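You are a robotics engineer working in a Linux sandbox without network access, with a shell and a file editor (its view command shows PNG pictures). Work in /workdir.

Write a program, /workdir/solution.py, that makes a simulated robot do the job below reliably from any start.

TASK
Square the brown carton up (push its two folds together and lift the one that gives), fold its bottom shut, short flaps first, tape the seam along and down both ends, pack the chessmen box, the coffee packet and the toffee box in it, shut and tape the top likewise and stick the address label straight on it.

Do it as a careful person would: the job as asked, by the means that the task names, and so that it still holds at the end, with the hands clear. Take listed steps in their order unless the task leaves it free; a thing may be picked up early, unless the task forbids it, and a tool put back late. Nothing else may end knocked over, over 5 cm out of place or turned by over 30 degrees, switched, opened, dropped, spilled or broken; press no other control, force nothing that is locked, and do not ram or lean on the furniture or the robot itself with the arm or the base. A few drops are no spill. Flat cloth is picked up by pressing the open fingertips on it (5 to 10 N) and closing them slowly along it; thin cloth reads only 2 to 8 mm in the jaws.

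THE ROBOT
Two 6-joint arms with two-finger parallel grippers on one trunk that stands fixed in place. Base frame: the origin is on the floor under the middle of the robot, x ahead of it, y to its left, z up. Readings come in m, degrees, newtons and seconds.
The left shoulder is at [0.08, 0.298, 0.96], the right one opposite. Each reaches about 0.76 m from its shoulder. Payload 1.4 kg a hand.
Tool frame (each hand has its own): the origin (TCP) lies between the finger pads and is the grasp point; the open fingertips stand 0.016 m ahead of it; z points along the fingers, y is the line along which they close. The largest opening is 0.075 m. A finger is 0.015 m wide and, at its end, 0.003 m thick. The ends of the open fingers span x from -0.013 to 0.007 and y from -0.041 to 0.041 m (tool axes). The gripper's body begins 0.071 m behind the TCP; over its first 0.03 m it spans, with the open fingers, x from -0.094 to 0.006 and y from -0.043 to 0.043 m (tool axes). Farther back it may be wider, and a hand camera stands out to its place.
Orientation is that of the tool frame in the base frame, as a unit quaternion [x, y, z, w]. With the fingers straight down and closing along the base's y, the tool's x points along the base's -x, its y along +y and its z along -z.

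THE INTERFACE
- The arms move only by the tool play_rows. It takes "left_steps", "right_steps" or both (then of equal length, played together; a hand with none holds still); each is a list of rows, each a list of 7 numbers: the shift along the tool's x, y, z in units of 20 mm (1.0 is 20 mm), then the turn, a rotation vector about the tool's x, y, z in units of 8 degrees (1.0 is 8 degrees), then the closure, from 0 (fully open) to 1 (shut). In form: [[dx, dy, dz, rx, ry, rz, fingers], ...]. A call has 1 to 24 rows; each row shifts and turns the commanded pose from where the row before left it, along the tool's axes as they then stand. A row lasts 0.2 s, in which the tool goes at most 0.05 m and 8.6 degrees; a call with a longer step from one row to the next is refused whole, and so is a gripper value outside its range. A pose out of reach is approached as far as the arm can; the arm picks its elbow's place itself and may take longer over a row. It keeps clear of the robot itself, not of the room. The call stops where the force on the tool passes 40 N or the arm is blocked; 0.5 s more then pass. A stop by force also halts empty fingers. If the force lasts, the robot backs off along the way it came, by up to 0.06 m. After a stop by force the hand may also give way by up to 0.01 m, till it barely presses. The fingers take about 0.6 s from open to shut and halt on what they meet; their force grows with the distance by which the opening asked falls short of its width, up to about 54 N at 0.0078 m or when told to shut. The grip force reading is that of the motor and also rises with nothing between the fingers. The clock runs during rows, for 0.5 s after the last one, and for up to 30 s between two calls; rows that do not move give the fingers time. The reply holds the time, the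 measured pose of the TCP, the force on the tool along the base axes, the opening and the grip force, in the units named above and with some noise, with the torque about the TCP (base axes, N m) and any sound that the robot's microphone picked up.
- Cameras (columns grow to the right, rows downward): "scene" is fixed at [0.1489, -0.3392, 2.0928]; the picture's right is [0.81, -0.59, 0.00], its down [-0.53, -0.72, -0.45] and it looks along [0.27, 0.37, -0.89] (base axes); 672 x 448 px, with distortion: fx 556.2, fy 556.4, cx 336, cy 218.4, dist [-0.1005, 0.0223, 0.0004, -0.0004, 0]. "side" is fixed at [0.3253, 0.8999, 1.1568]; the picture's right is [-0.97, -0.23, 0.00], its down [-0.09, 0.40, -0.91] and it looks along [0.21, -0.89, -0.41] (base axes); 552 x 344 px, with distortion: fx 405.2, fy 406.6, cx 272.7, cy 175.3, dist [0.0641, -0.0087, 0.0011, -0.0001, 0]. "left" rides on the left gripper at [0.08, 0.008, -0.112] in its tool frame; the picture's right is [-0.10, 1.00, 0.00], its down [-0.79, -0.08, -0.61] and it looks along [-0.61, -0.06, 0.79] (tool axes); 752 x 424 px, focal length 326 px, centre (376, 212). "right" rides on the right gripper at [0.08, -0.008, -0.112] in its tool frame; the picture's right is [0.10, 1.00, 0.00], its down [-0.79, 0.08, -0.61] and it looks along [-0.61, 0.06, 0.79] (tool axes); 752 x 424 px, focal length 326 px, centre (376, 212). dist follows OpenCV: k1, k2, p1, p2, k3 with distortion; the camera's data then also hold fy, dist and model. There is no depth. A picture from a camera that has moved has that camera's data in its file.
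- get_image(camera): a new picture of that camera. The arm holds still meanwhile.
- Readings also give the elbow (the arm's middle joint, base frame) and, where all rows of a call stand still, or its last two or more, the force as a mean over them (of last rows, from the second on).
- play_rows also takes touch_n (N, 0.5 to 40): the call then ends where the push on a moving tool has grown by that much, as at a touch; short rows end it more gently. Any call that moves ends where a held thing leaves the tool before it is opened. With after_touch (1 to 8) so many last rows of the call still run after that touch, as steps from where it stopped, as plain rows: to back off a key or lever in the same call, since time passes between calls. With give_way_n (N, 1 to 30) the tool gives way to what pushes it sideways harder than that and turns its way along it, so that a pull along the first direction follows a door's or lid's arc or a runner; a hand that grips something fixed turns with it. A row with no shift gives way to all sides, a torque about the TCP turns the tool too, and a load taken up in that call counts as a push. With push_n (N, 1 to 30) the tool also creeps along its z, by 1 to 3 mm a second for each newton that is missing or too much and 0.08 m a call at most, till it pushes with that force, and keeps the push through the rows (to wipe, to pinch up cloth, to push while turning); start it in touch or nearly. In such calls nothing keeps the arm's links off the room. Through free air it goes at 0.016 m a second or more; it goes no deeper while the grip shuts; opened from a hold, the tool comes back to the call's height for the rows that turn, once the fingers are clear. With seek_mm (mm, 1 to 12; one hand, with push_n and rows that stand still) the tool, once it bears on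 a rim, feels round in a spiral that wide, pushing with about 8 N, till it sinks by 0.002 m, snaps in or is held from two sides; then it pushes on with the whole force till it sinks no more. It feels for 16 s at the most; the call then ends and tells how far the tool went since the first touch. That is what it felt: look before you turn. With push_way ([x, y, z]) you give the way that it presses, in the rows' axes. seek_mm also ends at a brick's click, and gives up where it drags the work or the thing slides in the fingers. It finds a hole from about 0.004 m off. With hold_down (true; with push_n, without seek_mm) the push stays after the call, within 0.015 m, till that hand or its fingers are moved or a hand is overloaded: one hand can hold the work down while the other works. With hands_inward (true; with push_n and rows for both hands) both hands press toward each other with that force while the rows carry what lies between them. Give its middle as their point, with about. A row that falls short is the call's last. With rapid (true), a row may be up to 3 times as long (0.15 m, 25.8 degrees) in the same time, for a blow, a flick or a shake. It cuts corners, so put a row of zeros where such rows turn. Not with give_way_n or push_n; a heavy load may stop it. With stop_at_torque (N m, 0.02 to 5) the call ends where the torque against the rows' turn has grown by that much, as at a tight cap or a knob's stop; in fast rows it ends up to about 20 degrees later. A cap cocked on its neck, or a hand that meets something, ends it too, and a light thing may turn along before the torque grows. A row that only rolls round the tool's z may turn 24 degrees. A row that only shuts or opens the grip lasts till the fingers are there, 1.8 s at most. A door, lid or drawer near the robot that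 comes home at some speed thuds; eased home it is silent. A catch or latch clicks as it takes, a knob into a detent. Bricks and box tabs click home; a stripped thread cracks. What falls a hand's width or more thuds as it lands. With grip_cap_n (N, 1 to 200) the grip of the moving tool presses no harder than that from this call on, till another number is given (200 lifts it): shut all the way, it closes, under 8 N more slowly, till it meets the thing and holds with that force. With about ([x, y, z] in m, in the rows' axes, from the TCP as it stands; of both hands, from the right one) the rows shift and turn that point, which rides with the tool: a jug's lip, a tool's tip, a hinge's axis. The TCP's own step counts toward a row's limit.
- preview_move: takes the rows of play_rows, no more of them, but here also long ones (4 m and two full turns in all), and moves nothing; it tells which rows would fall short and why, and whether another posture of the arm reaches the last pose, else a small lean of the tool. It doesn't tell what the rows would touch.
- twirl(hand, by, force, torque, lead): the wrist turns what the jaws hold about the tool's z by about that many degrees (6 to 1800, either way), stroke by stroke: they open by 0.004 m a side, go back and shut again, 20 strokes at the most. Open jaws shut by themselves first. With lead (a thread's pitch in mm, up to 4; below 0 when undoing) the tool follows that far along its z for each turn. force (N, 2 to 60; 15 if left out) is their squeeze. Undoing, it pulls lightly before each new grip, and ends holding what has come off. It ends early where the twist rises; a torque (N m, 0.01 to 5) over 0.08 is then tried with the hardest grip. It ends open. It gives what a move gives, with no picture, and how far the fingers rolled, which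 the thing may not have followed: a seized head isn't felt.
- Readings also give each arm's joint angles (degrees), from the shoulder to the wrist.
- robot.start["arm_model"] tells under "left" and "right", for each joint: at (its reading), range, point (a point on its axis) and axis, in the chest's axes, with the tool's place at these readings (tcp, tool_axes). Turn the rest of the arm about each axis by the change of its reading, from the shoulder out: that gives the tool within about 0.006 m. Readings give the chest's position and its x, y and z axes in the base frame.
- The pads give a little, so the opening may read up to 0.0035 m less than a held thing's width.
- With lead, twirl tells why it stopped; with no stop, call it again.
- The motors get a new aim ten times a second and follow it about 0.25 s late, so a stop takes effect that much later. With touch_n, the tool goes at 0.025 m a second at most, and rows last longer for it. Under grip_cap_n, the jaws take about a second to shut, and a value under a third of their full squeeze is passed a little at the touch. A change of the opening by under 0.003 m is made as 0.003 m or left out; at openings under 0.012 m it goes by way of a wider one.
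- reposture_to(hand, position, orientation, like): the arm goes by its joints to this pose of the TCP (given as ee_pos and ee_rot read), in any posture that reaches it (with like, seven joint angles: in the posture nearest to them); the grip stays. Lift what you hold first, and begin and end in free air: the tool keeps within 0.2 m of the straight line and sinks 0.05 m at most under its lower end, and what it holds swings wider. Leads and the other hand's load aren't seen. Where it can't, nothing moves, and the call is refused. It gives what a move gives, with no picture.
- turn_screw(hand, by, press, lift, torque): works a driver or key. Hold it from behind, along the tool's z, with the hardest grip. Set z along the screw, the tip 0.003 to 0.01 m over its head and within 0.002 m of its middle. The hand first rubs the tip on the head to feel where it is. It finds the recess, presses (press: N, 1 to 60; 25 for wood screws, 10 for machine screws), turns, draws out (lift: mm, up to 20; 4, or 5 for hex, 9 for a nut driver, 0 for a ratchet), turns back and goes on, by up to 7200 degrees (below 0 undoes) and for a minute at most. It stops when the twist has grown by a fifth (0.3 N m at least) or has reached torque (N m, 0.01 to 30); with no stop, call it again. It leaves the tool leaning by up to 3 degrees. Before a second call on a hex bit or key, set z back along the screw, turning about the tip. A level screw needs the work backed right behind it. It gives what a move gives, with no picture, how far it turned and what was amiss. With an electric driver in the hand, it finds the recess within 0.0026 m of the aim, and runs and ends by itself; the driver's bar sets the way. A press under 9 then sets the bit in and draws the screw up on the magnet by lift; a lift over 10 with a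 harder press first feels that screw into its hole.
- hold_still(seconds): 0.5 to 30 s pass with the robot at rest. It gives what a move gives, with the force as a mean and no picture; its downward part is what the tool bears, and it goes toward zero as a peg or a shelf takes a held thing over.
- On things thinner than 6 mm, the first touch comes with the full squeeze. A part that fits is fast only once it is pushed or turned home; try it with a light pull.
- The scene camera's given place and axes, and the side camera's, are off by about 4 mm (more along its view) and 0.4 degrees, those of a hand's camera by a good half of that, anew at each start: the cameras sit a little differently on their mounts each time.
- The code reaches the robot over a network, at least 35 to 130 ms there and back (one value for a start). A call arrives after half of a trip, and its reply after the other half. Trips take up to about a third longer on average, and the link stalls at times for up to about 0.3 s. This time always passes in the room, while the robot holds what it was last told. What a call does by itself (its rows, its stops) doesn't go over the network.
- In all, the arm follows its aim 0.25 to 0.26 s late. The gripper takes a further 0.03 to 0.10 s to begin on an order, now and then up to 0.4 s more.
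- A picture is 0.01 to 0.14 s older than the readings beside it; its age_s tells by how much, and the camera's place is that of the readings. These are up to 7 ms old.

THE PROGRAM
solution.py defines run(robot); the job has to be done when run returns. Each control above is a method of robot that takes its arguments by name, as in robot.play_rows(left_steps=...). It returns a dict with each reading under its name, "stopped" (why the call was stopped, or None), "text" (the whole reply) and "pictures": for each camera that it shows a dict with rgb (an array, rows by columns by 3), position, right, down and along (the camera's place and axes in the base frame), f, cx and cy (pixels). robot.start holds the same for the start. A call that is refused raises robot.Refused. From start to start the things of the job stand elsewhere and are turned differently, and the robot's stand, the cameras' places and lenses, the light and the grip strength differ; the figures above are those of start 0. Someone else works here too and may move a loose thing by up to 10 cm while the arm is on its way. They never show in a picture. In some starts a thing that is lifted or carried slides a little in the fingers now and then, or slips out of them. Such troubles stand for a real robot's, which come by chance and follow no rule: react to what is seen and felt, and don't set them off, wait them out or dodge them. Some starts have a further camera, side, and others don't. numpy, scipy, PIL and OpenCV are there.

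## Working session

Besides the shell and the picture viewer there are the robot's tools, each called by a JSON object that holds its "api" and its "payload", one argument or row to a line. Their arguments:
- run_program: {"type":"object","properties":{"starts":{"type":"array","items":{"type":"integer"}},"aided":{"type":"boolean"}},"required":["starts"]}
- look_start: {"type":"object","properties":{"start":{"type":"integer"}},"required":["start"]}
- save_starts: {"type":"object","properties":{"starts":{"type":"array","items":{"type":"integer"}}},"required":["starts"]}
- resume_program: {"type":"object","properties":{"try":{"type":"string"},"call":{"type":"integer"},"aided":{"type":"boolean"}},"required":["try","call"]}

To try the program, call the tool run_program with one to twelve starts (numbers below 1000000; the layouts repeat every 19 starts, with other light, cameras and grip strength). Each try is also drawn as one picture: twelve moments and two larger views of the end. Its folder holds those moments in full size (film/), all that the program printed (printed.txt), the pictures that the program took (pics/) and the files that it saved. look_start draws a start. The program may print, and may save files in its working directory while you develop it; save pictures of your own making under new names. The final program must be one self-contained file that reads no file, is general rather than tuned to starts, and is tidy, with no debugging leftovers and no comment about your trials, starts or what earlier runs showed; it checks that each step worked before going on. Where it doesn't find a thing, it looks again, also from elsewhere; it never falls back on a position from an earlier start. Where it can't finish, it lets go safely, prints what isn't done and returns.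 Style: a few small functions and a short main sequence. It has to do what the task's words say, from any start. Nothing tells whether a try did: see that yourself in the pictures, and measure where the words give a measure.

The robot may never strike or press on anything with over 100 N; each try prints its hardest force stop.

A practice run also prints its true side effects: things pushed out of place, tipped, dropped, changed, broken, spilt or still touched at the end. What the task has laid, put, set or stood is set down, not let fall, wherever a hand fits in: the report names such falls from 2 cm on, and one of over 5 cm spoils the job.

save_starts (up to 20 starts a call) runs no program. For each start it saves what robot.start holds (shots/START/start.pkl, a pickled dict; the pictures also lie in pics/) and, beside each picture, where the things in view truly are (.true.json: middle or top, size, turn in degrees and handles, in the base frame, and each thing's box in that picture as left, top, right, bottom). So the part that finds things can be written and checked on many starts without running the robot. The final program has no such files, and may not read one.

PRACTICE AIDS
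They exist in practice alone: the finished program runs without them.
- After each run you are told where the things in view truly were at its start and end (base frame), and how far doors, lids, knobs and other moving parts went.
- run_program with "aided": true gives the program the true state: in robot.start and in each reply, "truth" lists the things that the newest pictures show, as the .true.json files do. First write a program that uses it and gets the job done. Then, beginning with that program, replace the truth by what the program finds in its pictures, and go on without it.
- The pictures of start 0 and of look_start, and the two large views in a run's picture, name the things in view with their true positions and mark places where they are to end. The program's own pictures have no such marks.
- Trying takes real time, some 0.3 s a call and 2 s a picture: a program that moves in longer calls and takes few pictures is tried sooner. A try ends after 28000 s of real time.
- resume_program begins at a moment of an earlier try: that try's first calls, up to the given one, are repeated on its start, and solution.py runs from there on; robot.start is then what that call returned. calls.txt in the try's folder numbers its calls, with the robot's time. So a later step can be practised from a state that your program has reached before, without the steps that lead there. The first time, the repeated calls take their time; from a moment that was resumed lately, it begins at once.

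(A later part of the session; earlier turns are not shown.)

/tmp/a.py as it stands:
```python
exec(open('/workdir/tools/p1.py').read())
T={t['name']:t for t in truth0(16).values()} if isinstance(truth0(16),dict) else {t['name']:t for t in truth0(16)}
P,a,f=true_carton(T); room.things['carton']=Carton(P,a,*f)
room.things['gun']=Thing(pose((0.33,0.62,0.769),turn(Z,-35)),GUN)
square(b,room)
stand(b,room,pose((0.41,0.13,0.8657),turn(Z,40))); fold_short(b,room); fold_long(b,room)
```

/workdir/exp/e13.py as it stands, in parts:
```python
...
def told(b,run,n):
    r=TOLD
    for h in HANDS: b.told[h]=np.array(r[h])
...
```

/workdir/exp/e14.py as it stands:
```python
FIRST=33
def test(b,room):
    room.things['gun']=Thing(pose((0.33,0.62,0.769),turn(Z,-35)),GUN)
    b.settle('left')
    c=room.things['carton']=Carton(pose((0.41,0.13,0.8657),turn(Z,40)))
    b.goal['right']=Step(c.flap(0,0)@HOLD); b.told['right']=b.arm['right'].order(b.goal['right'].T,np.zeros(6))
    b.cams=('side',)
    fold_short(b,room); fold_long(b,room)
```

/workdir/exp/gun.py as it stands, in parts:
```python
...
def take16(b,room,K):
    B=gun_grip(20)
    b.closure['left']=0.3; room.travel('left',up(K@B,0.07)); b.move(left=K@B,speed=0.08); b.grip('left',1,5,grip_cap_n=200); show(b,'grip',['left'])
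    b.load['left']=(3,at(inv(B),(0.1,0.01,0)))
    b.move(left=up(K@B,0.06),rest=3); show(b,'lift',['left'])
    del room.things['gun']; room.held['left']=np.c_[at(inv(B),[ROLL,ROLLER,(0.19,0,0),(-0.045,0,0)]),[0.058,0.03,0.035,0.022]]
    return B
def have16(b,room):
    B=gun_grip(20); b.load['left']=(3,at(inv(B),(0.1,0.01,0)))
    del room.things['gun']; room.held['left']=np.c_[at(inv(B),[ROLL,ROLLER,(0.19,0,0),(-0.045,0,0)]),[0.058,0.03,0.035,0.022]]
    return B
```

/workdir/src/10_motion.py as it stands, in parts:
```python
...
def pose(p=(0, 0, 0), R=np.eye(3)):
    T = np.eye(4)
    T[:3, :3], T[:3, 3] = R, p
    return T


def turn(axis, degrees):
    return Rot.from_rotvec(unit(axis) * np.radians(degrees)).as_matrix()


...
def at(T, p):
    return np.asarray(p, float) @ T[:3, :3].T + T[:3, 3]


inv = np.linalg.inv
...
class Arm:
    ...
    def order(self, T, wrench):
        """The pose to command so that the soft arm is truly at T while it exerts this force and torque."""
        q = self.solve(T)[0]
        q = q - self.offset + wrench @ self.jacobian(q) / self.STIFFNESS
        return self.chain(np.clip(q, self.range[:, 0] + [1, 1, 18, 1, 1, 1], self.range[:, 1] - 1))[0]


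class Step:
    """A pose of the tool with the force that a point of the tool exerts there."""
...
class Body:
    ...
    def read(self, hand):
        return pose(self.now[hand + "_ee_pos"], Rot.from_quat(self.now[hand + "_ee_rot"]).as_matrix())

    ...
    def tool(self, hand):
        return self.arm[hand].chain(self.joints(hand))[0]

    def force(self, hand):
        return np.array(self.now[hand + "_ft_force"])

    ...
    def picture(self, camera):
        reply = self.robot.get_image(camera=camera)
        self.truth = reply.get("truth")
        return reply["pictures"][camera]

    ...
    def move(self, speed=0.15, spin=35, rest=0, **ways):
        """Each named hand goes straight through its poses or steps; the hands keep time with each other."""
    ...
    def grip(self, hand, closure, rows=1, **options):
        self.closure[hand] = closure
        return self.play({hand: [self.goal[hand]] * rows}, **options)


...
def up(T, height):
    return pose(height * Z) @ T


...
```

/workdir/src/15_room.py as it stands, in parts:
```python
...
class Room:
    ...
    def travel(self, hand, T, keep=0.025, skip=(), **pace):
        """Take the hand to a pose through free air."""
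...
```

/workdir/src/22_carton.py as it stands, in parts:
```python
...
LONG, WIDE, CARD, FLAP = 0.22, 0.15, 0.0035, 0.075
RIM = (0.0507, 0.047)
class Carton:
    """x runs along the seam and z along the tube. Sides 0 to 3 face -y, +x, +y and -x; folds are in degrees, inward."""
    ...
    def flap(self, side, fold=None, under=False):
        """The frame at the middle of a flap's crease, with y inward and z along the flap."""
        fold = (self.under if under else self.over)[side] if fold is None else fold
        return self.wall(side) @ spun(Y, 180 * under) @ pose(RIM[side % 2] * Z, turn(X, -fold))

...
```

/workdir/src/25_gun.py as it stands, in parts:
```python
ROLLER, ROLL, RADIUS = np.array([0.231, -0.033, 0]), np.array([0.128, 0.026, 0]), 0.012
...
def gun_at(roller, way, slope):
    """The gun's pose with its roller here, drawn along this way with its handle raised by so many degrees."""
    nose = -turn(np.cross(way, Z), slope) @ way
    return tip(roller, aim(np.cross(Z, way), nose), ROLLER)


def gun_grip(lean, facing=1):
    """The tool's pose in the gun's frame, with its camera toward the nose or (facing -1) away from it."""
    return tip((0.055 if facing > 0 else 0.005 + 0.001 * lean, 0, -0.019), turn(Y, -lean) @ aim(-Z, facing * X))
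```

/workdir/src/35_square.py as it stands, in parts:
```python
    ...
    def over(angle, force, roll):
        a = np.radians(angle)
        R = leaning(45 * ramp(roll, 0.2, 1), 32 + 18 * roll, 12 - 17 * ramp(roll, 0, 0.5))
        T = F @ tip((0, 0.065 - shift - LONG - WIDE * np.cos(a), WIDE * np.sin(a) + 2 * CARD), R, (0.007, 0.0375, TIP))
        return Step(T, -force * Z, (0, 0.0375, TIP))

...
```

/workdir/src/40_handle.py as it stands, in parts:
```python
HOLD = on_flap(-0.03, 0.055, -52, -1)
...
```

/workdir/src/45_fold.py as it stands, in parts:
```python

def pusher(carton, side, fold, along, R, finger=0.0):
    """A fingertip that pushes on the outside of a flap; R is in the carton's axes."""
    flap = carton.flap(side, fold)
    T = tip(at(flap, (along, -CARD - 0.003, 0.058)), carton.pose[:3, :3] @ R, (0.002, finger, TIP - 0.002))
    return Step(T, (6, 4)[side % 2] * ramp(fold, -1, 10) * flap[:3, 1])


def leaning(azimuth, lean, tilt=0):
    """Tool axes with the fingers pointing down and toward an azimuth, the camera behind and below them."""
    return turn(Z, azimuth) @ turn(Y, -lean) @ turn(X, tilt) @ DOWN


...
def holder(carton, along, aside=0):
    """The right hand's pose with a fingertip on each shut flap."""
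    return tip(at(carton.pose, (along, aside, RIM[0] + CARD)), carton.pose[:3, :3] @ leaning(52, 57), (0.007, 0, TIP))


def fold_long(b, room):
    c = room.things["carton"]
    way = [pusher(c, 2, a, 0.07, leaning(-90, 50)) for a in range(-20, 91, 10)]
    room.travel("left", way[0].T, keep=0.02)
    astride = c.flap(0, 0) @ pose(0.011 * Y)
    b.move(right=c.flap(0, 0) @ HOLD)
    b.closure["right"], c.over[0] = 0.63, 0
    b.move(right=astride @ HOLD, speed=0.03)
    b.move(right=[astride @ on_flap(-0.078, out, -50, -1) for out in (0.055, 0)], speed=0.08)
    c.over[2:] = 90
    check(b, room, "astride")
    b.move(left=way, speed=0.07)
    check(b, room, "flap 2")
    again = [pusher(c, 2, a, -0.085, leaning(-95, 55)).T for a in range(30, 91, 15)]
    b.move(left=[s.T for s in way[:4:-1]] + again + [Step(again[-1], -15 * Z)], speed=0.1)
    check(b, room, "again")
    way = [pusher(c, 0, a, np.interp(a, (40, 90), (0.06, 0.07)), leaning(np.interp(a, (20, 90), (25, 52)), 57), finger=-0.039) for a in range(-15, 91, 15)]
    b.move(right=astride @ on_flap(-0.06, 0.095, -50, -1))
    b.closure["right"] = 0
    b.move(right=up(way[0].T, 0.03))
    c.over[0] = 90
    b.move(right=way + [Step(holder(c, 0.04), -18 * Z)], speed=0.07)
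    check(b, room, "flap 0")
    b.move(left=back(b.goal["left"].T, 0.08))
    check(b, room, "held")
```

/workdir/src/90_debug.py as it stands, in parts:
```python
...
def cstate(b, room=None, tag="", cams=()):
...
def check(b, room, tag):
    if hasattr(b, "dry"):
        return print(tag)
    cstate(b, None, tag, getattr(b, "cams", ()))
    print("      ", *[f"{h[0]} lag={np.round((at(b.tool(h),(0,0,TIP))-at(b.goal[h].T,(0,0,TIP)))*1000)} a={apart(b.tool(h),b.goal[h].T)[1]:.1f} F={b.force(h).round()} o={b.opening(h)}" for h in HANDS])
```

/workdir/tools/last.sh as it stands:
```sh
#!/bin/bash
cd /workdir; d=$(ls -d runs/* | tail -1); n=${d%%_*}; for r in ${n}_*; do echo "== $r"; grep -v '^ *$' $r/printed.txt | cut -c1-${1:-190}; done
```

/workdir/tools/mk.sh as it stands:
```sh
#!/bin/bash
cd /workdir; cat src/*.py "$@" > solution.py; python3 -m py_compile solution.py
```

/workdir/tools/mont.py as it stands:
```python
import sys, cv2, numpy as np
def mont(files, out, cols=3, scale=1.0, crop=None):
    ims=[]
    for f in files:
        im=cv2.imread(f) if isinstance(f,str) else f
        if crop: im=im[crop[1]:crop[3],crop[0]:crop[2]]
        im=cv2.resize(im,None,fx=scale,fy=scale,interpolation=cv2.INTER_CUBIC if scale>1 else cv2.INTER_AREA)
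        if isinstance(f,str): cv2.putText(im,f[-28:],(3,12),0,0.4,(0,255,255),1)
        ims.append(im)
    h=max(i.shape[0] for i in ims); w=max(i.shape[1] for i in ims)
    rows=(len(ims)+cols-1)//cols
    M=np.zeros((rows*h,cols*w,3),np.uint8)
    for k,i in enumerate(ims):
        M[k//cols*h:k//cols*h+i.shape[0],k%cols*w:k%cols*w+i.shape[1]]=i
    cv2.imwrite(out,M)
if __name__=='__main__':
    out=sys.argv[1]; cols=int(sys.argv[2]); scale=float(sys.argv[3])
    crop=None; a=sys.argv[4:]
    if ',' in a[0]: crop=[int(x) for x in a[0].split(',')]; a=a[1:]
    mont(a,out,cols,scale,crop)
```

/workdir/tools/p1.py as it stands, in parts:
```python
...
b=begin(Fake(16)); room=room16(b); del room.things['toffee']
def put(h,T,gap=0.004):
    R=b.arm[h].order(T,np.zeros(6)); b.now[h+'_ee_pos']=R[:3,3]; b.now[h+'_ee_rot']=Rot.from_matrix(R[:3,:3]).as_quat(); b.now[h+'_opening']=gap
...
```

{"api": "resume_program", "payload": {
  "try": "040_start16",
  "call": 33,
  "aided": true
}}

```text
start 16: the program ran to its end; ended at 156 s after 35 calls; force stops 0; side effects: parcel left bottom is still touched; parcel back bottom is still touched; parcel right bottom is still touched; picture: runs/041_start16/film.png
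truly, at the start (base frame, m): brown carton middle [0.425, 0.19, 0.742], turned -90.0 degrees; chessmen box middle [0.528, -0.234, 0.761], turned 90.0 degrees; brown carton inside top [0.38, 0.19, 0.818], turned -90.0 degrees; coffee packet middle [0.655, -0.317, 0.76], turned -19.0 degrees; toffee box middle [0.601, 0.009, 0.757], turned 64.0 degrees; address label middle [0.355, -0.255, 0.815], turned -90.0 degrees; brown carton front bottom flap middle [0.336, 0.19, 0.742], turned to 0.0 degrees (shut 90.0, open 0.0); brown carton back bottom flap middle [0.336, 0.04, 0.751], turned to 0.0 degrees (shut 90.0, open 0.0); brown carton left bottom flap middle [0.34, 0.225, 0.748], turned to 0.0 degrees (shut 90.0, open 0.0); brown carton right bottom flap middle [0.34, 0.005, 0.744], turned to -0.0 degrees (shut 90.0, open 0.0); brown carton back wall middle [0.425, 0.04, 0.751], turned to 178.0 degrees (shut 90.0, open 0.0); brown carton left wall middle [0.425, 0.225, 0.748], turned to 2.0 degrees (shut 90.0, open 0.0); brown carton right wall middle [0.425, 0.005, 0.744], turned to 2.0 degrees (shut 90.0, open 0.0); brown carton front top flap middle [0.514, 0.19, 0.742], turned to 0.0 degrees (shut 90.0, open 0.0); brown carton back top flap middle [0.514, 0.04, 0.751], turned to 0.0 degrees (shut 90.0, open 0.0); brown carton left top flap middle [0.51, 0.225, 0.748], turned to 0.0 degrees (shut 90.0, open 0.0)
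truly, at the end (base frame, m): brown carton middle [0.406, 0.185, 0.866], turned -157.0 degrees; chessmen box middle [0.528, -0.234, 0.761], turned 90.0 degrees; brown carton inside top [0.436, 0.114, 0.911], turned -157.0 degrees; coffee packet middle [0.655, -0.317, 0.76], turned -19.0 degrees; toffee box middle [0.601, 0.009, 0.757], turned 64.0 degrees; address label middle [0.355, -0.255, 0.815], turned -90.0 degrees; brown carton left bottom flap middle [0.503, 0.144, 0.898], turned to 114.1 degrees (shut 90.0, open 0.0); brown carton front bottom flap middle [0.406, 0.184, 0.955], turned to 1.5 degrees (shut 90.0, open 0.0); brown carton right bottom flap middle [0.366, 0.082, 0.91], turned to 94.2 degrees (shut 90.0, open 0.0); brown carton back bottom flap middle [0.458, 0.047, 0.955], turned to 9.9 degrees (shut 90.0, open 0.0); brown carton back wall middle [0.461, 0.041, 0.866], turned to 92.6 degrees (shut 90.0, open 0.0); brown carton left wall middle [0.536, 0.157, 0.866], turned to 87.4 degrees (shut 90.0, open 0.0); brown carton right wall middle [0.33, 0.069, 0.866], turned to 87.4 degrees (shut 90.0, open 0.0); brown carton front top flap middle [0.406, 0.185, 0.778], turned to -0.3 degrees (shut 90.0, open 0.0); brown carton back top flap middle [0.46, 0.042, 0.778], turned to 1.7 degrees (shut 90.0, open 0.0); brown carton left top flap middle [0.535, 0.156, 0.782], turned to 1.2 degrees (shut 90.0, open 0.0)
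truly, parts that move: brown carton front bottom flap turns from 90 (shut) to 0 (open) degrees: 0 at the start, 0 to 1.5 on the way, 1.5 at the end; brown carton back bottom flap turns from 90 (shut) to 0 (open) degrees: 0 at the start, -10.9 to 9.9 on the way, 9.9 at the end; brown carton left bottom flap turns from 90 (shut) to 0 (open) degrees: 0 at the start, 0 to 145.5 on the way, 114.1 at the end; brown carton right bottom flap turns from 90 (shut) to 0 (open) degrees: -0 at the start, -0 to 98.3 on the way, 94.2 at the end; brown carton back wall turns from 90 (shut) to 0 (open) degrees: 178 at the start, 45 to 178 on the way, 92.6 at the end; brown carton left wall turns from 90 (shut) to 0 (open) degrees: 2 at the start, 2 to 135 on the way, 87.4 at the end; brown carton right wall turns from 90 (shut) to 0 (open) degrees: 2 at the start, 2 to 135 on the way, 87.4 at the end; brown carton front top flap turns from 90 (shut) to 0 (open) degrees: 0 at the start, -12.8 to 1.6 on the way, -0.3 at the end
```

```bash
cd /workdir && tools/last.sh
```

```text
== runs/041_start16
gripped #38 c=[0.407 0.13  0.87 ] yaw=40 z=[0.03 0.03 1.  ] a=90 un=[0. 1. 0. 0.] ov=[1. 3. 0. 0.]
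       l lag=[-0.  1. -0.] a=0.1 F=[-2.  0.  0.] o=0.0025 r lag=[3. 2. 0.] a=0.4 F=[ 0. -0.  0.] o=0.0025
rolled #40 c=[0.408 0.129 0.871] yaw=42 z=[0.03 0.02 1.  ] a=88 un=[0. 1. 1. 0.] ov=[-10.  52.   0.   0.]
       l lag=[-1.  2. -0.] a=0.9 F=[ 1. -0.  4.] o=0.0025 r lag=[4. 2. 0.] a=1.5 F=[-4. -4. -3.] o=0.0025
free #44 c=[0.407 0.131 0.87 ] yaw=40 z=[0.03 0.02 1.  ] a=90 un=[1. 1. 1. 0.] ov=[-0. 24.  0.  0.]
       l lag=[ 1. -0.  0.] a=0.2 F=[ 2. -0. -3.] o=0.0295 r lag=[3. 3. 0.] a=0.4 F=[ 1.  1. -0.] o=0.0025
flap 1 #47 c=[0.413 0.138 0.87 ] yaw=41 z=[0.03 0.02 1.  ] a=86 un=[0. 1. 1. 0.] ov=[-11. 144.   0.   0.]
       l lag=[ 10. -14.   8.] a=4.5 F=[-3. -6.  6.] o=0.0 r lag=[5. 6. 1.] a=0.9 F=[ 5.  8. -2.] o=0.0029
flap 3 #52 c=[0.428 0.132 0.871] yaw=37 z=[-0.04  0.05  1.  ] a=87 un=[-0.  1.  1.  0.] ov=[-3. 88.  0. 98.]
       l lag=[-4. -7.  6.] a=2.7 F=[-0. -2. 10.] o=0.0 r lag=[10.  2.  4.] a=2.3 F=[ 0.  1. -4.] o=0.0029
astride #58 c=[0.416 0.133 0.866] yaw=39 z=[-0.  0.  1.] a=87 un=[-0.  1.  2.  0.] ov=[-0. 88.  0. 78.]
       l lag=[-1.  0. -0.] a=0.2 F=[-0.  1.  1.] o=0.0 r lag=[9. 7. 8.] a=2.3 F=[ 0. -1.  4.] o=0.0277
flap 2 #60 c=[0.44  0.098 0.865] yaw=38 z=[-0.01  0.01  1.  ] a=88 un=[  2.   1. -13.   0.] ov=[ 7. 88.  2. 82.]
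       l lag=[-23.  15. -18.] a=7.0 F=[-11.  12.  17.] o=0.0 r lag=[ 28. -20.   7.] a=8.6 F=[  8. -10.   3.] o=0.0284
again #62 c=[0.459 0.115 0.866] yaw=16 z=[0. 0. 1.] a=88 un=[-1.  1.  1.  0.] ov=[ 2. 88.  2. 76.]
       l lag=[-36.  15. -39.] a=12.3 F=[-3.  0.  0.] o=0.0 r lag=[12.  3.  8.] a=2.7 F=[-0. -2.  3.] o=0.0277
flap 0 #66 c=[0.433 0.113 0.866] yaw=23 z=[-0.  0.  1.] a=87 un=[ 2.  1. -0.  0.] ov=[ 10. 114.   2.  94.]
       l lag=[-36.  15. -39.] a=12.3 F=[-2. -1. -0.] o=0.0 r lag=[ -3. -21. -39.] a=9.5 F=[-3. -2. 13.] o=0.0745
held #68 c=[0.433 0.113 0.866] yaw=23 z=[-0.  0.  1.] a=87 un=[ 2.  1. -0.  0.] ov=[ 10. 114.   2.  94.]
       l lag=[-0.  1. -1.] a=0.3 F=[ 2. -0. -0.] o=0.0 r lag=[ -3. -21. -39.] a=9.5 F=[-1. -1. 14.] o=0.0742
```

```bash
cd /workdir && python3 - <<'E'
s=open('src/45_fold.py').read()
a=s.index('    way = [pusher(c, 2, a, 0.07'); e=s.index('    check(b, room, "flap 2")')
s=s[:a]+'''    way = [pusher(c, 2, a, 0.075, leaning(-90, 50)) for a in range(-20, 91, 10)]
    room.travel("left", way[0].T, keep=0.02)
    astride = c.flap(0, 0) @ pose(0.012 * Y) @ HOLD
    b.closure["right"] = 0.63
    b.move(right=astride, speed=0.03)
    down = [pusher(c, 3, a, 0.065, c.pose[:3, :3].T @ astride[:3, :3], out=0.05) for a in range(20, 101, 10)]
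    b.move(right=[up(down[0].T, 0.01), down[0].T, down[2].T] + down[4:], speed=0.08)
    c.over[2:] = 90
    check(b, room, "astride")
    inward = c.pose[:3, 1]
    b.move(left=way, right=[Step(down[-1].T, down[-1].wrench[:3] - 0.7 * (s.wrench[:3] @ inward) * inward) for s in way], speed=0.07)
'''+s[e:]
s=s.replace('R, finger=0.0):','R, finger=0.0, out=0.058):').replace('-CARD - 0.003, 0.058))','-CARD - 0.003, out))')
open('src/45_fold.py','w').write(s)
E
python3 /tmp/a.py | sed -n '/flap 3/,$p'; tools/mk.sh exp/e14.py
```

```text
flap 3
     left rows 5 margin 17@4 room 2@0 other 34@0 
     left rows 10 margin 18@0 room 52@9 other 101@0 
     right rows 2 margin 76@1 room 12@1 other 110@1 
     right rows 15 margin 58@5 room -2@14 other 110@0 
astride
     left rows 14 margin 35@0 room 34@13 other 26@13 
     right rows 14 margin 60@0 room -2@0 other 26@13 
flap 2
     left rows 25 margin 36@0 room 31@20 other 26@0 
again
     right rows 20 margin -525@19 room -39@14 other 60@4 [ 43.  89.  14. 156.  87.   1.]
     right rows 20 margin -518@0 room -39@3 other 52@17 [ 43.  87.  14. 151.  87.  -1.]
     right rows 22 margin 50@21 room 15@15 other 28@17 
flap 0
     left rows 7 margin 44@6 room 37@0 other 43@0 
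held
```

{"api": "resume_program", "payload": {
  "try": "040_start16",
  "call": 33,
  "aided": true
}}

```text
start 16: the program ran to its end; ended at 150 s after 30 calls; force stops 0; side effects: parcel back bottom is still touched; parcel right bottom is still touched; parcel front bottom is still touched; picture: runs/042_start16/film.png
truly, at the start (base frame, m): brown carton middle [0.425, 0.19, 0.742], turned -90.0 degrees; chessmen box middle [0.528, -0.234, 0.761], turned 90.0 degrees; brown carton inside top [0.38, 0.19, 0.818], turned -90.0 degrees; coffee packet middle [0.655, -0.317, 0.76], turned -19.0 degrees; toffee box middle [0.601, 0.009, 0.757], turned 64.0 degrees; address label middle [0.355, -0.255, 0.815], turned -90.0 degrees; brown carton front bottom flap middle [0.336, 0.19, 0.742], turned to 0.0 degrees (shut 90.0, open 0.0); brown carton back bottom flap middle [0.336, 0.04, 0.751], turned to 0.0 degrees (shut 90.0, open 0.0); brown carton left bottom flap middle [0.34, 0.225, 0.748], turned to 0.0 degrees (shut 90.0, open 0.0); brown carton right bottom flap middle [0.34, 0.005, 0.744], turned to -0.0 degrees (shut 90.0, open 0.0); brown carton back wall middle [0.425, 0.04, 0.751], turned to 178.0 degrees (shut 90.0, open 0.0); brown carton left wall middle [0.425, 0.225, 0.748], turned to 2.0 degrees (shut 90.0, open 0.0); brown carton right wall middle [0.425, 0.005, 0.744], turned to 2.0 degrees (shut 90.0, open 0.0); brown carton front top flap middle [0.514, 0.19, 0.742], turned to 0.0 degrees (shut 90.0, open 0.0); brown carton back top flap middle [0.514, 0.04, 0.751], turned to 0.0 degrees (shut 90.0, open 0.0); brown carton left top flap middle [0.51, 0.225, 0.748], turned to 0.0 degrees (shut 90.0, open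 0.0)
truly, at the end (base frame, m): brown carton middle [0.375, 0.199, 0.865], turned -133.0 degrees; chessmen box middle [0.528, -0.234, 0.761], turned 90.0 degrees; brown carton inside top [0.431, 0.147, 0.91], turned -133.0 degrees; coffee packet middle [0.655, -0.317, 0.76], turned -19.0 degrees; toffee box middle [0.601, 0.009, 0.757], turned 64.0 degrees; address label middle [0.355, -0.255, 0.815], turned -90.0 degrees; brown carton left bottom flap middle [0.485, 0.202, 0.911], turned to 92.8 degrees (shut 90.0, open 0.0); brown carton front bottom flap middle [0.403, 0.173, 0.916], turned to 90.5 degrees (shut 90.0, open 0.0); brown carton right bottom flap middle [0.382, 0.096, 0.908], turned to 96.8 degrees (shut 90.0, open 0.0); brown carton left wall middle [0.51, 0.231, 0.866], turned to 92.4 degrees (shut 90.0, open 0.0); brown carton back bottom flap middle [0.491, 0.1, 0.955], turned to 1.5 degrees (shut 90.0, open 0.0); brown carton right wall middle [0.358, 0.067, 0.866], turned to 92.4 degrees (shut 90.0, open 0.0); brown carton back wall middle [0.492, 0.099, 0.866], turned to 87.6 degrees (shut 90.0, open 0.0); brown carton left top flap middle [0.51, 0.23, 0.781], turned to 1.3 degrees (shut 90.0, open 0.0); brown carton right top flap middle [0.358, 0.067, 0.781], turned to 0.0 degrees (shut 90.0, open 0.0); brown carton front top flap middle [0.381, 0.193, 0.777], turned to 11.9 degrees (shut 90.0, open 0.0)
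truly, parts that move: brown carton front bottom flap turns from 90 (shut) to 0 (open) degrees: 0 at the start, 0 to 90.6 on the way, 90.5 at the end; brown carton back bottom flap turns from 90 (shut) to 0 (open) degrees: 0 at the start, -11 to 1.9 on the way, 1.5 at the end; brown carton left bottom flap turns from 90 (shut) to 0 (open) degrees: 0 at the start, 0 to 146.3 on the way, 92.8 at the end; brown carton right bottom flap turns from 90 (shut) to 0 (open) degrees: -0 at the start, -0 to 101.8 on the way, 96.8 at the end; brown carton back wall turns from 90 (shut) to 0 (open) degrees: 178 at the start, 87.6 to 178 on the way, 87.6 at the end; brown carton left wall turns from 90 (shut) to 0 (open) degrees: 2 at the start, 2 to 92.4 on the way, 92.4 at the end; brown carton right wall turns from 90 (shut) to 0 (open) degrees: 2 at the start, 2 to 92.4 on the way, 92.4 at the end; brown carton front top flap turns from 90 (shut) to 0 (open) degrees: 0 at the start, 0 to 11.9 on the way, 11.9 at the end
```

```bash
cd /workdir && tools/last.sh | tail -n +10; cat > tools/side.py <<'E'
import cv2,glob,sys,os; sys.path.insert(0,'/workdir/tools')
from mont import mont
n=int(sys.argv[1]); crop=[int(x) for x in (sys.argv[2] if len(sys.argv)>2 else '190,30,430,230').split(',')]
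d=sorted(glob.glob('/workdir/runs/*'))[-1]
f=sorted((x for x in glob.glob(d+'/pics/*side.png') if '/000_' not in x),key=lambda f:int(os.path.basename(f).split('_')[0]))[-n:]
mont(f,'/workdir/v/a.png',int(sys.argv[3]) if len(sys.argv)>3 else 3,float(sys.argv[4]) if len(sys.argv)>4 else 1.7,crop)
E
python3 tools/side.py 6
```

```text
flap 3 #52 c=[0.427 0.132 0.871] yaw=37 z=[-0.04  0.05  1.  ] a=87 un=[-0.  1.  1.  0.] ov=[ -3.  88.   0. 102.]
       l lag=[-4. -7.  4.] a=2.4 F=[ 2. -2.  7.] o=0.0 r lag=[10.  3.  4.] a=2.5 F=[ 0.  0. -2.] o=0.0029
astride #57 c=[0.419 0.137 0.866] yaw=39 z=[0. 0. 1.] a=91 un=[-0.  1.  1.  0.] ov=[ 0. 88.  0. 93.]
       l lag=[-1. -1.  0.] a=0.2 F=[-0.  1.  1.] o=0.0 r lag=[5. 3. 2.] a=0.7 F=[-6. -5.  7.] o=0.0277
flap 2 #59 c=[0.424 0.132 0.866] yaw=39 z=[-0.  0.  1.] a=91 un=[5. 1. 1. 0.] ov=[ 2. 90. 90. 94.]
       l lag=[-1.  0. -2.] a=0.2 F=[ 1. -0.  8.] o=0.0 r lag=[ 8. -0.  1.] a=1.6 F=[-0. -1.  9.] o=0.0277
again #62 c=[0.423 0.134 0.866] yaw=39 z=[-0.  0.  1.] a=91 un=[3. 1. 1. 0.] ov=[ 1. 93. 91. 95.]
       l lag=[-5.  0. -8.] a=1.8 F=[-1. -1. 14.] o=0.0 r lag=[6. 1. 1.] a=1.1 F=[-1. -0.  6.] o=0.0277
   STOP right hand out of reach, approached as far as the arm can: row 7 (row 7: joint 4 at its end (1 is at the shoulder); short by 0.004
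Traceback (most recent call last):
  File "solution.py", line 820, in run
    test(b, room16(b))
  File "solution.py", line 842, in test
    fold_short(b,room); fold_long(b,room)
  File "solution.py", line 702, in fold_long
    b.move(right=astride @ on_flap(-0.06, 0.095, -50, -1))
  File "solution.py", line 188, in move
    return self.play({h: t + t[-1:] * rest for h, t in tracks.items()}, **options)
  File "solution.py", line 173, in play
    assert options or getattr(self, "lenient", 0)
AssertionError
```

View /workdir/v/a.png

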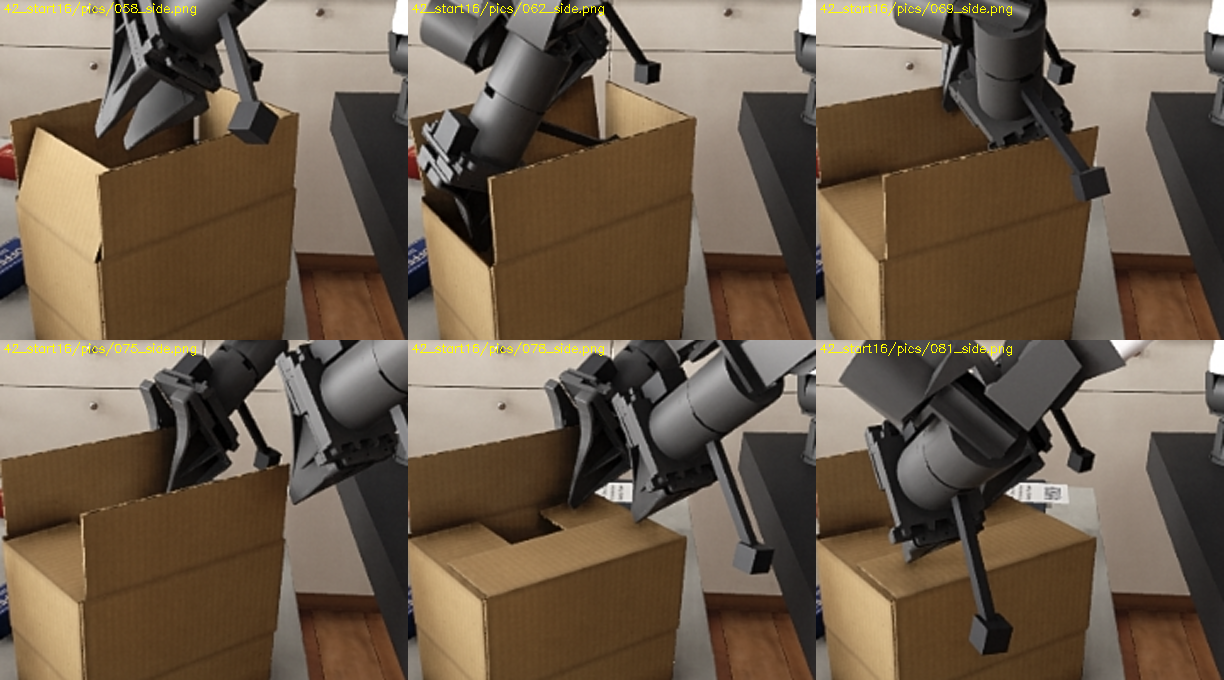

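```bash
cd /workdir && sed -i 's/b.move(right=astride @ on_flap(-0.06, 0.095, -50, -1))/b.move(right=up(down[-1].T, 0.1))/' src/45_fold.py && python3 /tmp/a.py | sed -n '/again/,$p'; cat >> exp/e14.py <<'E'
    take16(b,room,room.things['gun'].pose); check(b,room,'gun')
E
tools/mk.sh exp/gun.py exp/e14.py
```

```text
again
     right rows 5 margin 63@0 room 0@0 other 127@0 
     right rows 4 margin 67@3 room 24@2 other 61@3 
     right rows 22 margin 50@21 room 15@15 other 28@17 
flap 0
     left rows 7 margin 44@6 room 37@0 other 43@0 
held
```

{"api": "resume_program", "payload": {
  "try": "040_start16",
  "call": 33,
  "aided": true
}}

```text
start 16: the program ran to its end; ended at 170 s after 41 calls; force stops 0; side effects: parcel back is still touched; parcel gun is still touched; parcel back bottom is still touched; picture: runs/043_start16/film.png
truly, at the start (base frame, m): brown carton middle [0.425, 0.19, 0.742], turned -90.0 degrees; chessmen box middle [0.528, -0.234, 0.761], turned 90.0 degrees; brown carton inside top [0.38, 0.19, 0.818], turned -90.0 degrees; coffee packet middle [0.655, -0.317, 0.76], turned -19.0 degrees; toffee box middle [0.601, 0.009, 0.757], turned 64.0 degrees; address label middle [0.355, -0.255, 0.815], turned -90.0 degrees; brown carton front bottom flap middle [0.336, 0.19, 0.742], turned to 0.0 degrees (shut 90.0, open 0.0); brown carton back bottom flap middle [0.336, 0.04, 0.751], turned to 0.0 degrees (shut 90.0, open 0.0); brown carton left bottom flap middle [0.34, 0.225, 0.748], turned to 0.0 degrees (shut 90.0, open 0.0); brown carton right bottom flap middle [0.34, 0.005, 0.744], turned to -0.0 degrees (shut 90.0, open 0.0); brown carton back wall middle [0.425, 0.04, 0.751], turned to 178.0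 degrees (shut 90.0, open 0.0); brown carton left wall middle [0.425, 0.225, 0.748], turned to 2.0 degrees (shut 90.0, open 0.0); brown carton right wall middle [0.425, 0.005, 0.744], turned to 2.0 degrees (shut 90.0, open 0.0); brown carton front top flap middle [0.514, 0.19, 0.742], turned to 0.0 degrees (shut 90.0, open 0.0); brown carton back top flap middle [0.514, 0.04, 0.751], turned to 0.0 degrees (shut 90.0, open 0.0); brown carton left top flap middle [0.51, 0.225, 0.748], turned to 0.0 degrees (shut 90.0, open 0.0)
truly, at the end (base frame, m): brown carton middle [0.323, 0.224, 0.866], turned -130.0 degrees; chessmen box middle [0.528, -0.234, 0.761], turned 90.0 degrees; brown carton inside top [0.382, 0.175, 0.911], turned -130.0 degrees; coffee packet middle [0.655, -0.317, 0.76], turned -19.0 degrees; toffee box middle [0.601, 0.009, 0.757], turned 64.0 degrees; address label middle [0.355, -0.255, 0.815], turned -90.0 degrees; brown carton back bottom flap middle [0.432, 0.128, 0.954], turned to 11.9 degrees (shut 90.0, open 0.0); brown carton back wall middle [0.438, 0.123, 0.866], turned to 91.8 degrees (shut 90.0, open 0.0); red tape gun middle [0.416, 0.582, 0.825], turned -35.0 degrees; brown carton left bottom flap middle [0.427, 0.231, 0.914], turned to 88.1 degrees (shut 90.0, open 0.0); brown carton right bottom flap middle [0.334, 0.116, 0.917], turned to 84.6 degrees (shut 90.0, open 0.0); brown carton front bottom flap middle [0.343, 0.207, 0.944], turned to 43.9 degrees (shut 90.0, open 0.0); brown carton left wall middle [0.452, 0.259, 0.866], turned to 88.2 degrees (shut 90.0, open 0.0); brown carton back top flap middle [0.437, 0.123, 0.778], turned to 1.8 degrees (shut 90.0, open 0.0); brown carton left top flap middle [0.452, 0.259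, 0.781], turned to 1.2 degrees (shut 90.0, open 0.0); brown carton right top flap middle [0.309, 0.088, 0.781], turned to 0.1 degrees (shut 90.0, open 0.0)
truly, parts that move: brown carton front bottom flap turns from 90 (shut) to 0 (open) degrees: 0 at the start, 0 to 90.3 on the way, 43.9 at the end; brown carton back bottom flap turns from 90 (shut) to 0 (open) degrees: 0 at the start, -10.9 to 11.9 on the way, 11.9 at the end; brown carton left bottom flap turns from 90 (shut) to 0 (open) degrees: 0 at the start, 0 to 145.9 on the way, 88.1 at the end; brown carton right bottom flap turns from 90 (shut) to 0 (open) degrees: -0 at the start, -0 to 101.4 on the way, 84.6 at the end; brown carton back wall turns from 90 (shut) to 0 (open) degrees: 178 at the start, 90.2 to 178 on the way, 91.8 at the end; brown carton left wall turns from 90 (shut) to 0 (open) degrees: 2 at the start, 2 to 89.8 on the way, 88.2 at the end; brown carton right wall turns from 90 (shut) to 0 (open) degrees: 2 at the start, 2 to 89.8 on the way, 88.2 at the end; brown carton front top flap turns from 90 (shut) to 0 (open) degrees: 0 at the start, 0 to 10.3 on the way, 10.3 at the end
```

```bash
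cd /workdir && tools/last.sh | tail -n +16; python3 tools/side.py 3
```

```text
again #62 c=[0.426 0.136 0.866] yaw=39 z=[-0.  0.  1.] a=87 un=[3. 1. 2. 0.] ov=[ 2. 90. 90. 92.]
       l lag=[-4.  0. -8.] a=1.5 F=[ 1.  0. 17.] o=0.0 r lag=[8. 1. 3.] a=1.5 F=[-0. -2.  8.] o=0.0277
flap 0 #66 c=[0.385 0.177 0.865] yaw=47 z=[-0.01  0.01  1.  ] a=87 un=[-2.  1. 10.  0.] ov=[ 10. 108.  90.  90.]
       l lag=[-21.   8. -26.] a=7.3 F=[ 2. -1.  7.] o=0.0 r lag=[ -5. -12. -29.] a=7.7 F=[-0.  3. 17.] o=0.0745
held #68 c=[0.383 0.175 0.866] yaw=48 z=[-0.  0.  1.] a=88 un=[-1.  1. 10.  0.] ov=[10. 88. 46. 85.]
       l lag=[-1. -3.  1.] a=1.0 F=[-2. -1. -3.] o=0.0 r lag=[ -5. -11. -28.] a=7.4 F=[-0.  2. 16.] o=0.0749
grip #72 l tip=[0.3742 0.5881 0.751 ] lag=[-0.8 -0.3  1. ] a=0.2 F=[-0.7 -0.6  2.8] o=0.022 m=28
lift #73 l tip=[0.3743 0.5879 0.8086] lag=[-0.8 -0.6 -1.4] a=0.4 F=[ 0.4  1.5 -5.3] o=0.022 m=28
gun #74 c=[0.381 0.173 0.866] yaw=50 z=[-0.  0.  1.] a=88 un=[ 2.  1. 10.  0.] ov=[12. 88. 44. 85.]
       l lag=[-1. -1. -1.] a=0.4 F=[ 0.  2. -5.] o=0.022 r lag=[ -8. -11. -29.] a=7.6 F=[ 0.  3. 17.] o=0.0749
```

View /workdir/v/a.png

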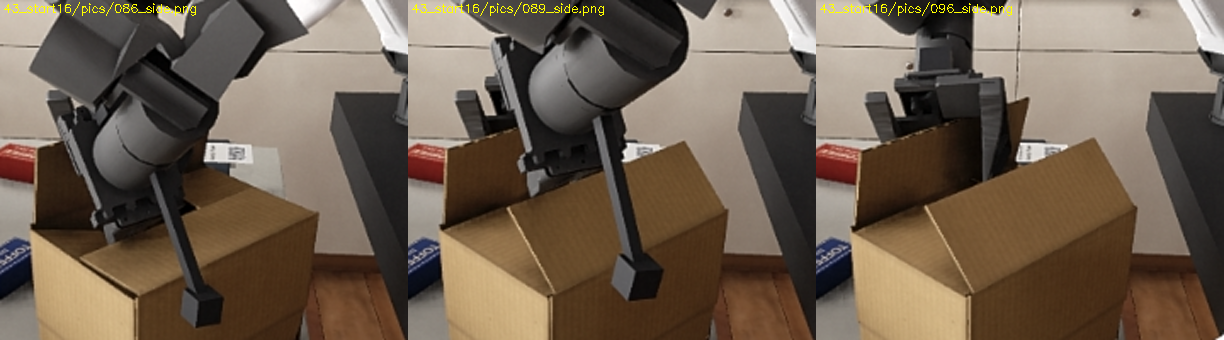

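```bash
cd /workdir && python3 - <<'E'
s=open('src/45_fold.py').read()
s=s.replace('''    b.move(right=up(down[-1].T, 0.1))
''','''    roll = [c.flap(0, a) @ HOLD for a in range(0, 51, 10)]
    b.move(right=[astride, roll[0]], speed=0.08)
    b.grip("right", 1, 3)
    b.move(right=roll, spin=25)
    check(b, room, "rolled")
    b.move(right=roll[3])
    b.grip("right", 0.6, 2)
    b.move(right=c.flap(0, 30) @ pose(0.04 * Z) @ HOLD)
    c.over[0] = 26
''').replace('for a in range(-15, 91, 15)]','for a in range(0, 91, 15)]')
open('src/45_fold.py','w').write(s)
E
python3 /tmp/a.py | sed -n '/again/,$p'; tools/mk.sh exp/gun.py exp/e14.py
```

```text
again
     right rows 7 margin 63@0 room -1@0 other 111@5 
     right rows 3 margin 76@0 room 11@0 other 129@0 
     right rows 11 margin 35@10 room 10@1 other 70@8 
rolled
     right rows 3 margin 41@0 room 30@2 other 71@0 
     right rows 2 margin 52@0 room 22@0 other 72@0 
     right rows 2 margin 50@1 room 41@0 other 71@0 
     right rows 6 margin 59@0 room 32@3 other 51@5 
     right rows 20 margin 50@19 room 15@13 other 28@15 
flap 0
     left rows 7 margin 44@6 room 37@0 other 43@0 
held
```

{"api": "resume_program", "payload": {
  "try": "040_start16",
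  "call": 33,
  "aided": true
}}

```text
start 16: the program ran to its end; ended at 178 s after 47 calls; force stops 0; side effects: parcel back bottom is still touched; parcel front bottom is still touched; parcel gun is still touched; picture: runs/044_start16/film.png
truly, at the start (base frame, m): brown carton middle [0.425, 0.19, 0.742], turned -90.0 degrees; chessmen box middle [0.528, -0.234, 0.761], turned 90.0 degrees; brown carton inside top [0.38, 0.19, 0.818], turned -90.0 degrees; coffee packet middle [0.655, -0.317, 0.76], turned -19.0 degrees; toffee box middle [0.601, 0.009, 0.757], turned 64.0 degrees; address label middle [0.355, -0.255, 0.815], turned -90.0 degrees; brown carton front bottom flap middle [0.336, 0.19, 0.742], turned to 0.0 degrees (shut 90.0, open 0.0); brown carton back bottom flap middle [0.336, 0.04, 0.751], turned to 0.0 degrees (shut 90.0, open 0.0); brown carton left bottom flap middle [0.34, 0.225, 0.748], turned to 0.0 degrees (shut 90.0, open 0.0); brown carton right bottom flap middle [0.34, 0.005, 0.744], turned to -0.0 degrees (shut 90.0, open 0.0); brown carton back wall middle [0.425, 0.04, 0.751], turned to 178.0 degrees (shut 90.0, open 0.0); brown carton left wall middle [0.425, 0.225, 0.748], turned to 2.0 degrees (shut 90.0, open 0.0); brown carton right wall middle [0.425, 0.005, 0.744], turned to 2.0 degrees (shut 90.0, open 0.0); brown carton front top flap middle [0.514, 0.19, 0.742], turned to 0.0 degrees (shut 90.0, open 0.0); brown carton back top flap middle [0.514, 0.04, 0.751], turned to 0.0 degrees (shut 90.0, open 0.0); brown carton left top flap middle [0.51, 0.225, 0.748], turned to 0.0 degrees (shut 90.0, open 0.0)
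truly, at the end (base frame, m): brown carton middle [0.371, 0.197, 0.866], turned -141.0 degrees; chessmen box middle [0.528, -0.234, 0.761], turned 90.0 degrees; brown carton inside top [0.419, 0.137, 0.911], turned -141.0 degrees; coffee packet middle [0.655, -0.317, 0.76], turned -19.0 degrees; toffee box middle [0.601, 0.009, 0.757], turned 64.0 degrees; address label middle [0.355, -0.255, 0.815], turned -90.0 degrees; brown carton back bottom flap middle [0.443, 0.107, 0.917], turned to 90.3 degrees (shut 90.0, open 0.0); brown carton left bottom flap middle [0.477, 0.183, 0.913], turned to 90.3 degrees (shut 90.0, open 0.0); brown carton front bottom flap middle [0.394, 0.167, 0.917], turned to 90.3 degrees (shut 90.0, open 0.0); red tape gun middle [0.416, 0.582, 0.827], turned -35.0 degrees; brown carton back wall middle [0.467, 0.077, 0.866], turned to 89.7 degrees (shut 90.0, open 0.0); brown carton right bottom flap middle [0.361, 0.091, 0.913], turned to 90.0 degrees (shut 90.0, open 0.0); brown carton left wall middle [0.506, 0.207, 0.866], turned to 90.3 degrees (shut 90.0, open 0.0); brown carton back top flap middle [0.467, 0.077, 0.778], turned to 0.2 degrees (shut 90.0, open 0.0); brown carton left top flap middle [0.506, 0.206, 0.781], turned to 1.3 degrees (shut 90.0, open 0.0); brown carton front top flap middle [0.373, 0.194, 0.778], turned to 5.8 degrees (shut 90.0, open 0.0)
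truly, parts that move: brown carton front bottom flap turns from 90 (shut) to 0 (open) degrees: 0 at the start, 0 to 90.4 on the way, 90.3 at the end; brown carton back bottom flap turns from 90 (shut) to 0 (open) degrees: 0 at the start, -10.9 to 90.3 on the way, 90.3 at the end; brown carton left bottom flap turns from 90 (shut) to 0 (open) degrees: 0 at the start, 0 to 146.8 on the way, 90.3 at the end; brown carton right bottom flap turns from 90 (shut) to 0 (open) degrees: -0 at the start, -0 to 103.3 on the way, 90 at the end; brown carton back wall turns from 90 (shut) to 0 (open) degrees: 178 at the start, 89.5 to 178 on the way, 89.7 at the end; brown carton left wall turns from 90 (shut) to 0 (open) degrees: 2 at the start, 2 to 90.5 on the way, 90.3 at the end; brown carton right wall turns from 90 (shut) to 0 (open) degrees: 2 at the start, 2 to 90.5 on the way, 90.3 at the end; brown carton front top flap turns from 90 (shut) to 0 (open) degrees: 0 at the start, 0 to 8.2 on the way, 5.8 at the end
```

```bash
cd /workdir && tools/last.sh | tail -n +16; python3 tools/side.py 4 190,30,430,230 4 1.4
```

```text
again #62 c=[0.423 0.133 0.866] yaw=39 z=[-0.  0.  1.] a=90 un=[4. 1. 3. 0.] ov=[ 2. 90. 90. 91.]
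       l lag=[-5. -0. -8.] a=1.5 F=[-1. -0. 14.] o=0.0 r lag=[8. 1. 3.] a=1.6 F=[-2. -1.  9.] o=0.0277
rolled #66 c=[0.419 0.137 0.866] yaw=39 z=[-0.  0.  1.] a=90 un=[4. 1. 6. 0.] ov=[48. 90. 90. 90.]
       l lag=[-5. -0. -8.] a=1.5 F=[-0. -0. 16.] o=0.0 r lag=[ 3.  1. -1.] a=1.6 F=[1. 0. 2.] o=0.0029
flap 0 #72 c=[0.417 0.14  0.865] yaw=39 z=[-0.  0.  1.] a=90 un=[-2.  1.  8.  0.] ov=[90. 90. 90. 90.]
       l lag=[-5. -0. -8.] a=1.6 F=[-2.  0. 15.] o=0.0 r lag=[  3.  -2. -15.] a=2.4 F=[-0.  0. 20.] o=0.0749
held #74 c=[0.419 0.137 0.865] yaw=39 z=[-0.  0.  1.] a=90 un=[0. 1. 6. 0.] ov=[90. 90. 90. 90.]
       l lag=[-0.  1. -1.] a=0.5 F=[-0. -2. -3.] o=0.0 r lag=[  2.  -1. -15.] a=2.1 F=[ 1. -0. 19.] o=0.0749
grip #78 l tip=[0.3747 0.5889 0.7507] lag=[-0.3  0.4  0.7] a=0.3 F=[-1.1 -1.9 -1.1] o=0.022 m=28
lift #79 l tip=[0.3745 0.5887 0.8095] lag=[-0.5  0.3 -0.5] a=0.4 F=[ 1.3  1.1 -5.1] o=0.022 m=28
gun #80 c=[0.419 0.137 0.865] yaw=39 z=[-0.  0.  1.] a=90 un=[0. 1. 6. 0.] ov=[90. 90. 90. 90.]
       l lag=[-1.  0. -0.] a=0.4 F=[ 1.  1. -5.] o=0.022 r lag=[  2.  -1. -15.] a=2.2 F=[-0.  0. 19.] o=0.0749
```

View /workdir/v/a.png

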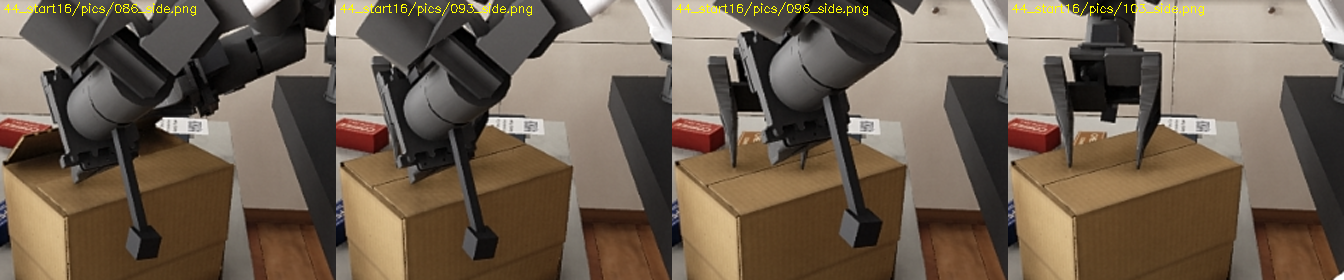

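```bash
cd /workdir
cat > exp/e15.py <<'E'
FIRST=79
def setup(b,room):
    room.things['gun']=None; B=have16(b,room)
    b.goal['left']=Step(up(pose((0.33,0.62,0.769),turn(Z,-35))@B,0.06)); T=b.goal['left'].T
    b.told['left']=b.arm['left'].order(T,Step(T,3*Z,b.load['left'][1]).wrench)
    s=b.goal['right']=Step(holder(Carton(pose((0.41,0.13,0.8657),turn(Z,40))),0.04),-18*Z); b.told['right']=b.arm['right'].order(s.T,s.wrench)
    c=room.things['carton']=Carton(pose((0.419,0.137,0.8657),turn(Z,39)),90,[0]*4,[90]*4)
    def g(x,z,slope,F=(0,0,0)):
        return Step(c.pose@gun_at((x,0,z+RIM[0]+CARD),X,slope)@B,c.pose[:3,:3]@F,at(inv(B),ROLLER))
    def rep(tag,cams=('left',)):
        if hasattr(b,'dry'): return print(tag)
        P=at(inv(c.pose)@b.tool('left')@inv(B),ROLLER)-(RIM[0]+CARD)*Z
        print(tag,'roller',(P*1000).round(),'F',(b.force('left')@c.pose[:3,:3]).round(),{k:v for k,v in b.now.items() if 'sound' in k or 'hear' in k})
        for k in cams: b.picture(k)
        for t in b.truth or []:
            if 'tape' in t['name']: print('   ',{k:v for k,v in t.items() if k not in('box','size')})
        cstate(b)
    return c,B,g,rep
def test(b,room):
    c,B,g,rep=setup(b,room)
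    e=LONG/2+CARD+RADIUS
    room.travel('left',g(-e-0.025,-0.055,84).T,keep=0.02); rep('near')
    b.move(left=[g(-e,-0.055,84),g(-e,-0.055,84,3*X)],speed=0.03,rest=5); rep('press',('side','left'))
    b.move(left=g(-e,0,84,3*X),speed=0.03); rep('up',('side','left'))
    b.move(left=[g(-e+RADIUS-RADIUS*np.cos(a),RADIUS*np.sin(a),84-8*a,(3*np.cos(a)+2*np.sin(a),0,-6*np.sin(a))) for a in np.radians([30,60,90])]+[g(-0.085,RADIUS,70,(3,0,-6))],speed=0.03); rep('top',('side','scene','right','left'))
E
cat > /tmp/b.py <<'E'
exec(open('/workdir/tools/p1.py').read())
for f in sys.argv[1:]: exec(open('/workdir/'+f).read())
b.closure['left']=1
put('left',up(pose((0.33,0.62,0.769),turn(Z,-35))@gun_grip(20),0.06),0.022); put('right',holder(Carton(pose((0.41,0.13,0.8657),turn(Z,40))),0.04),0.075)
test(b,room)
E
python3 /tmp/b.py exp/gun.py exp/e15.py;  tools/mk.sh exp/gun.py exp/e15.py
```

```text
   travel left lacks 0.035
     left rows 39 margin 20@29 room -0@37 other -15@14 
near
     left rows 11 margin 39@0 room -18@5 other 45@2 
press
     left rows 10 margin 41@0 room -18@0 other 46@9 
up
     left rows 18 margin 51@17 room -18@14 other 12@17 
top
```

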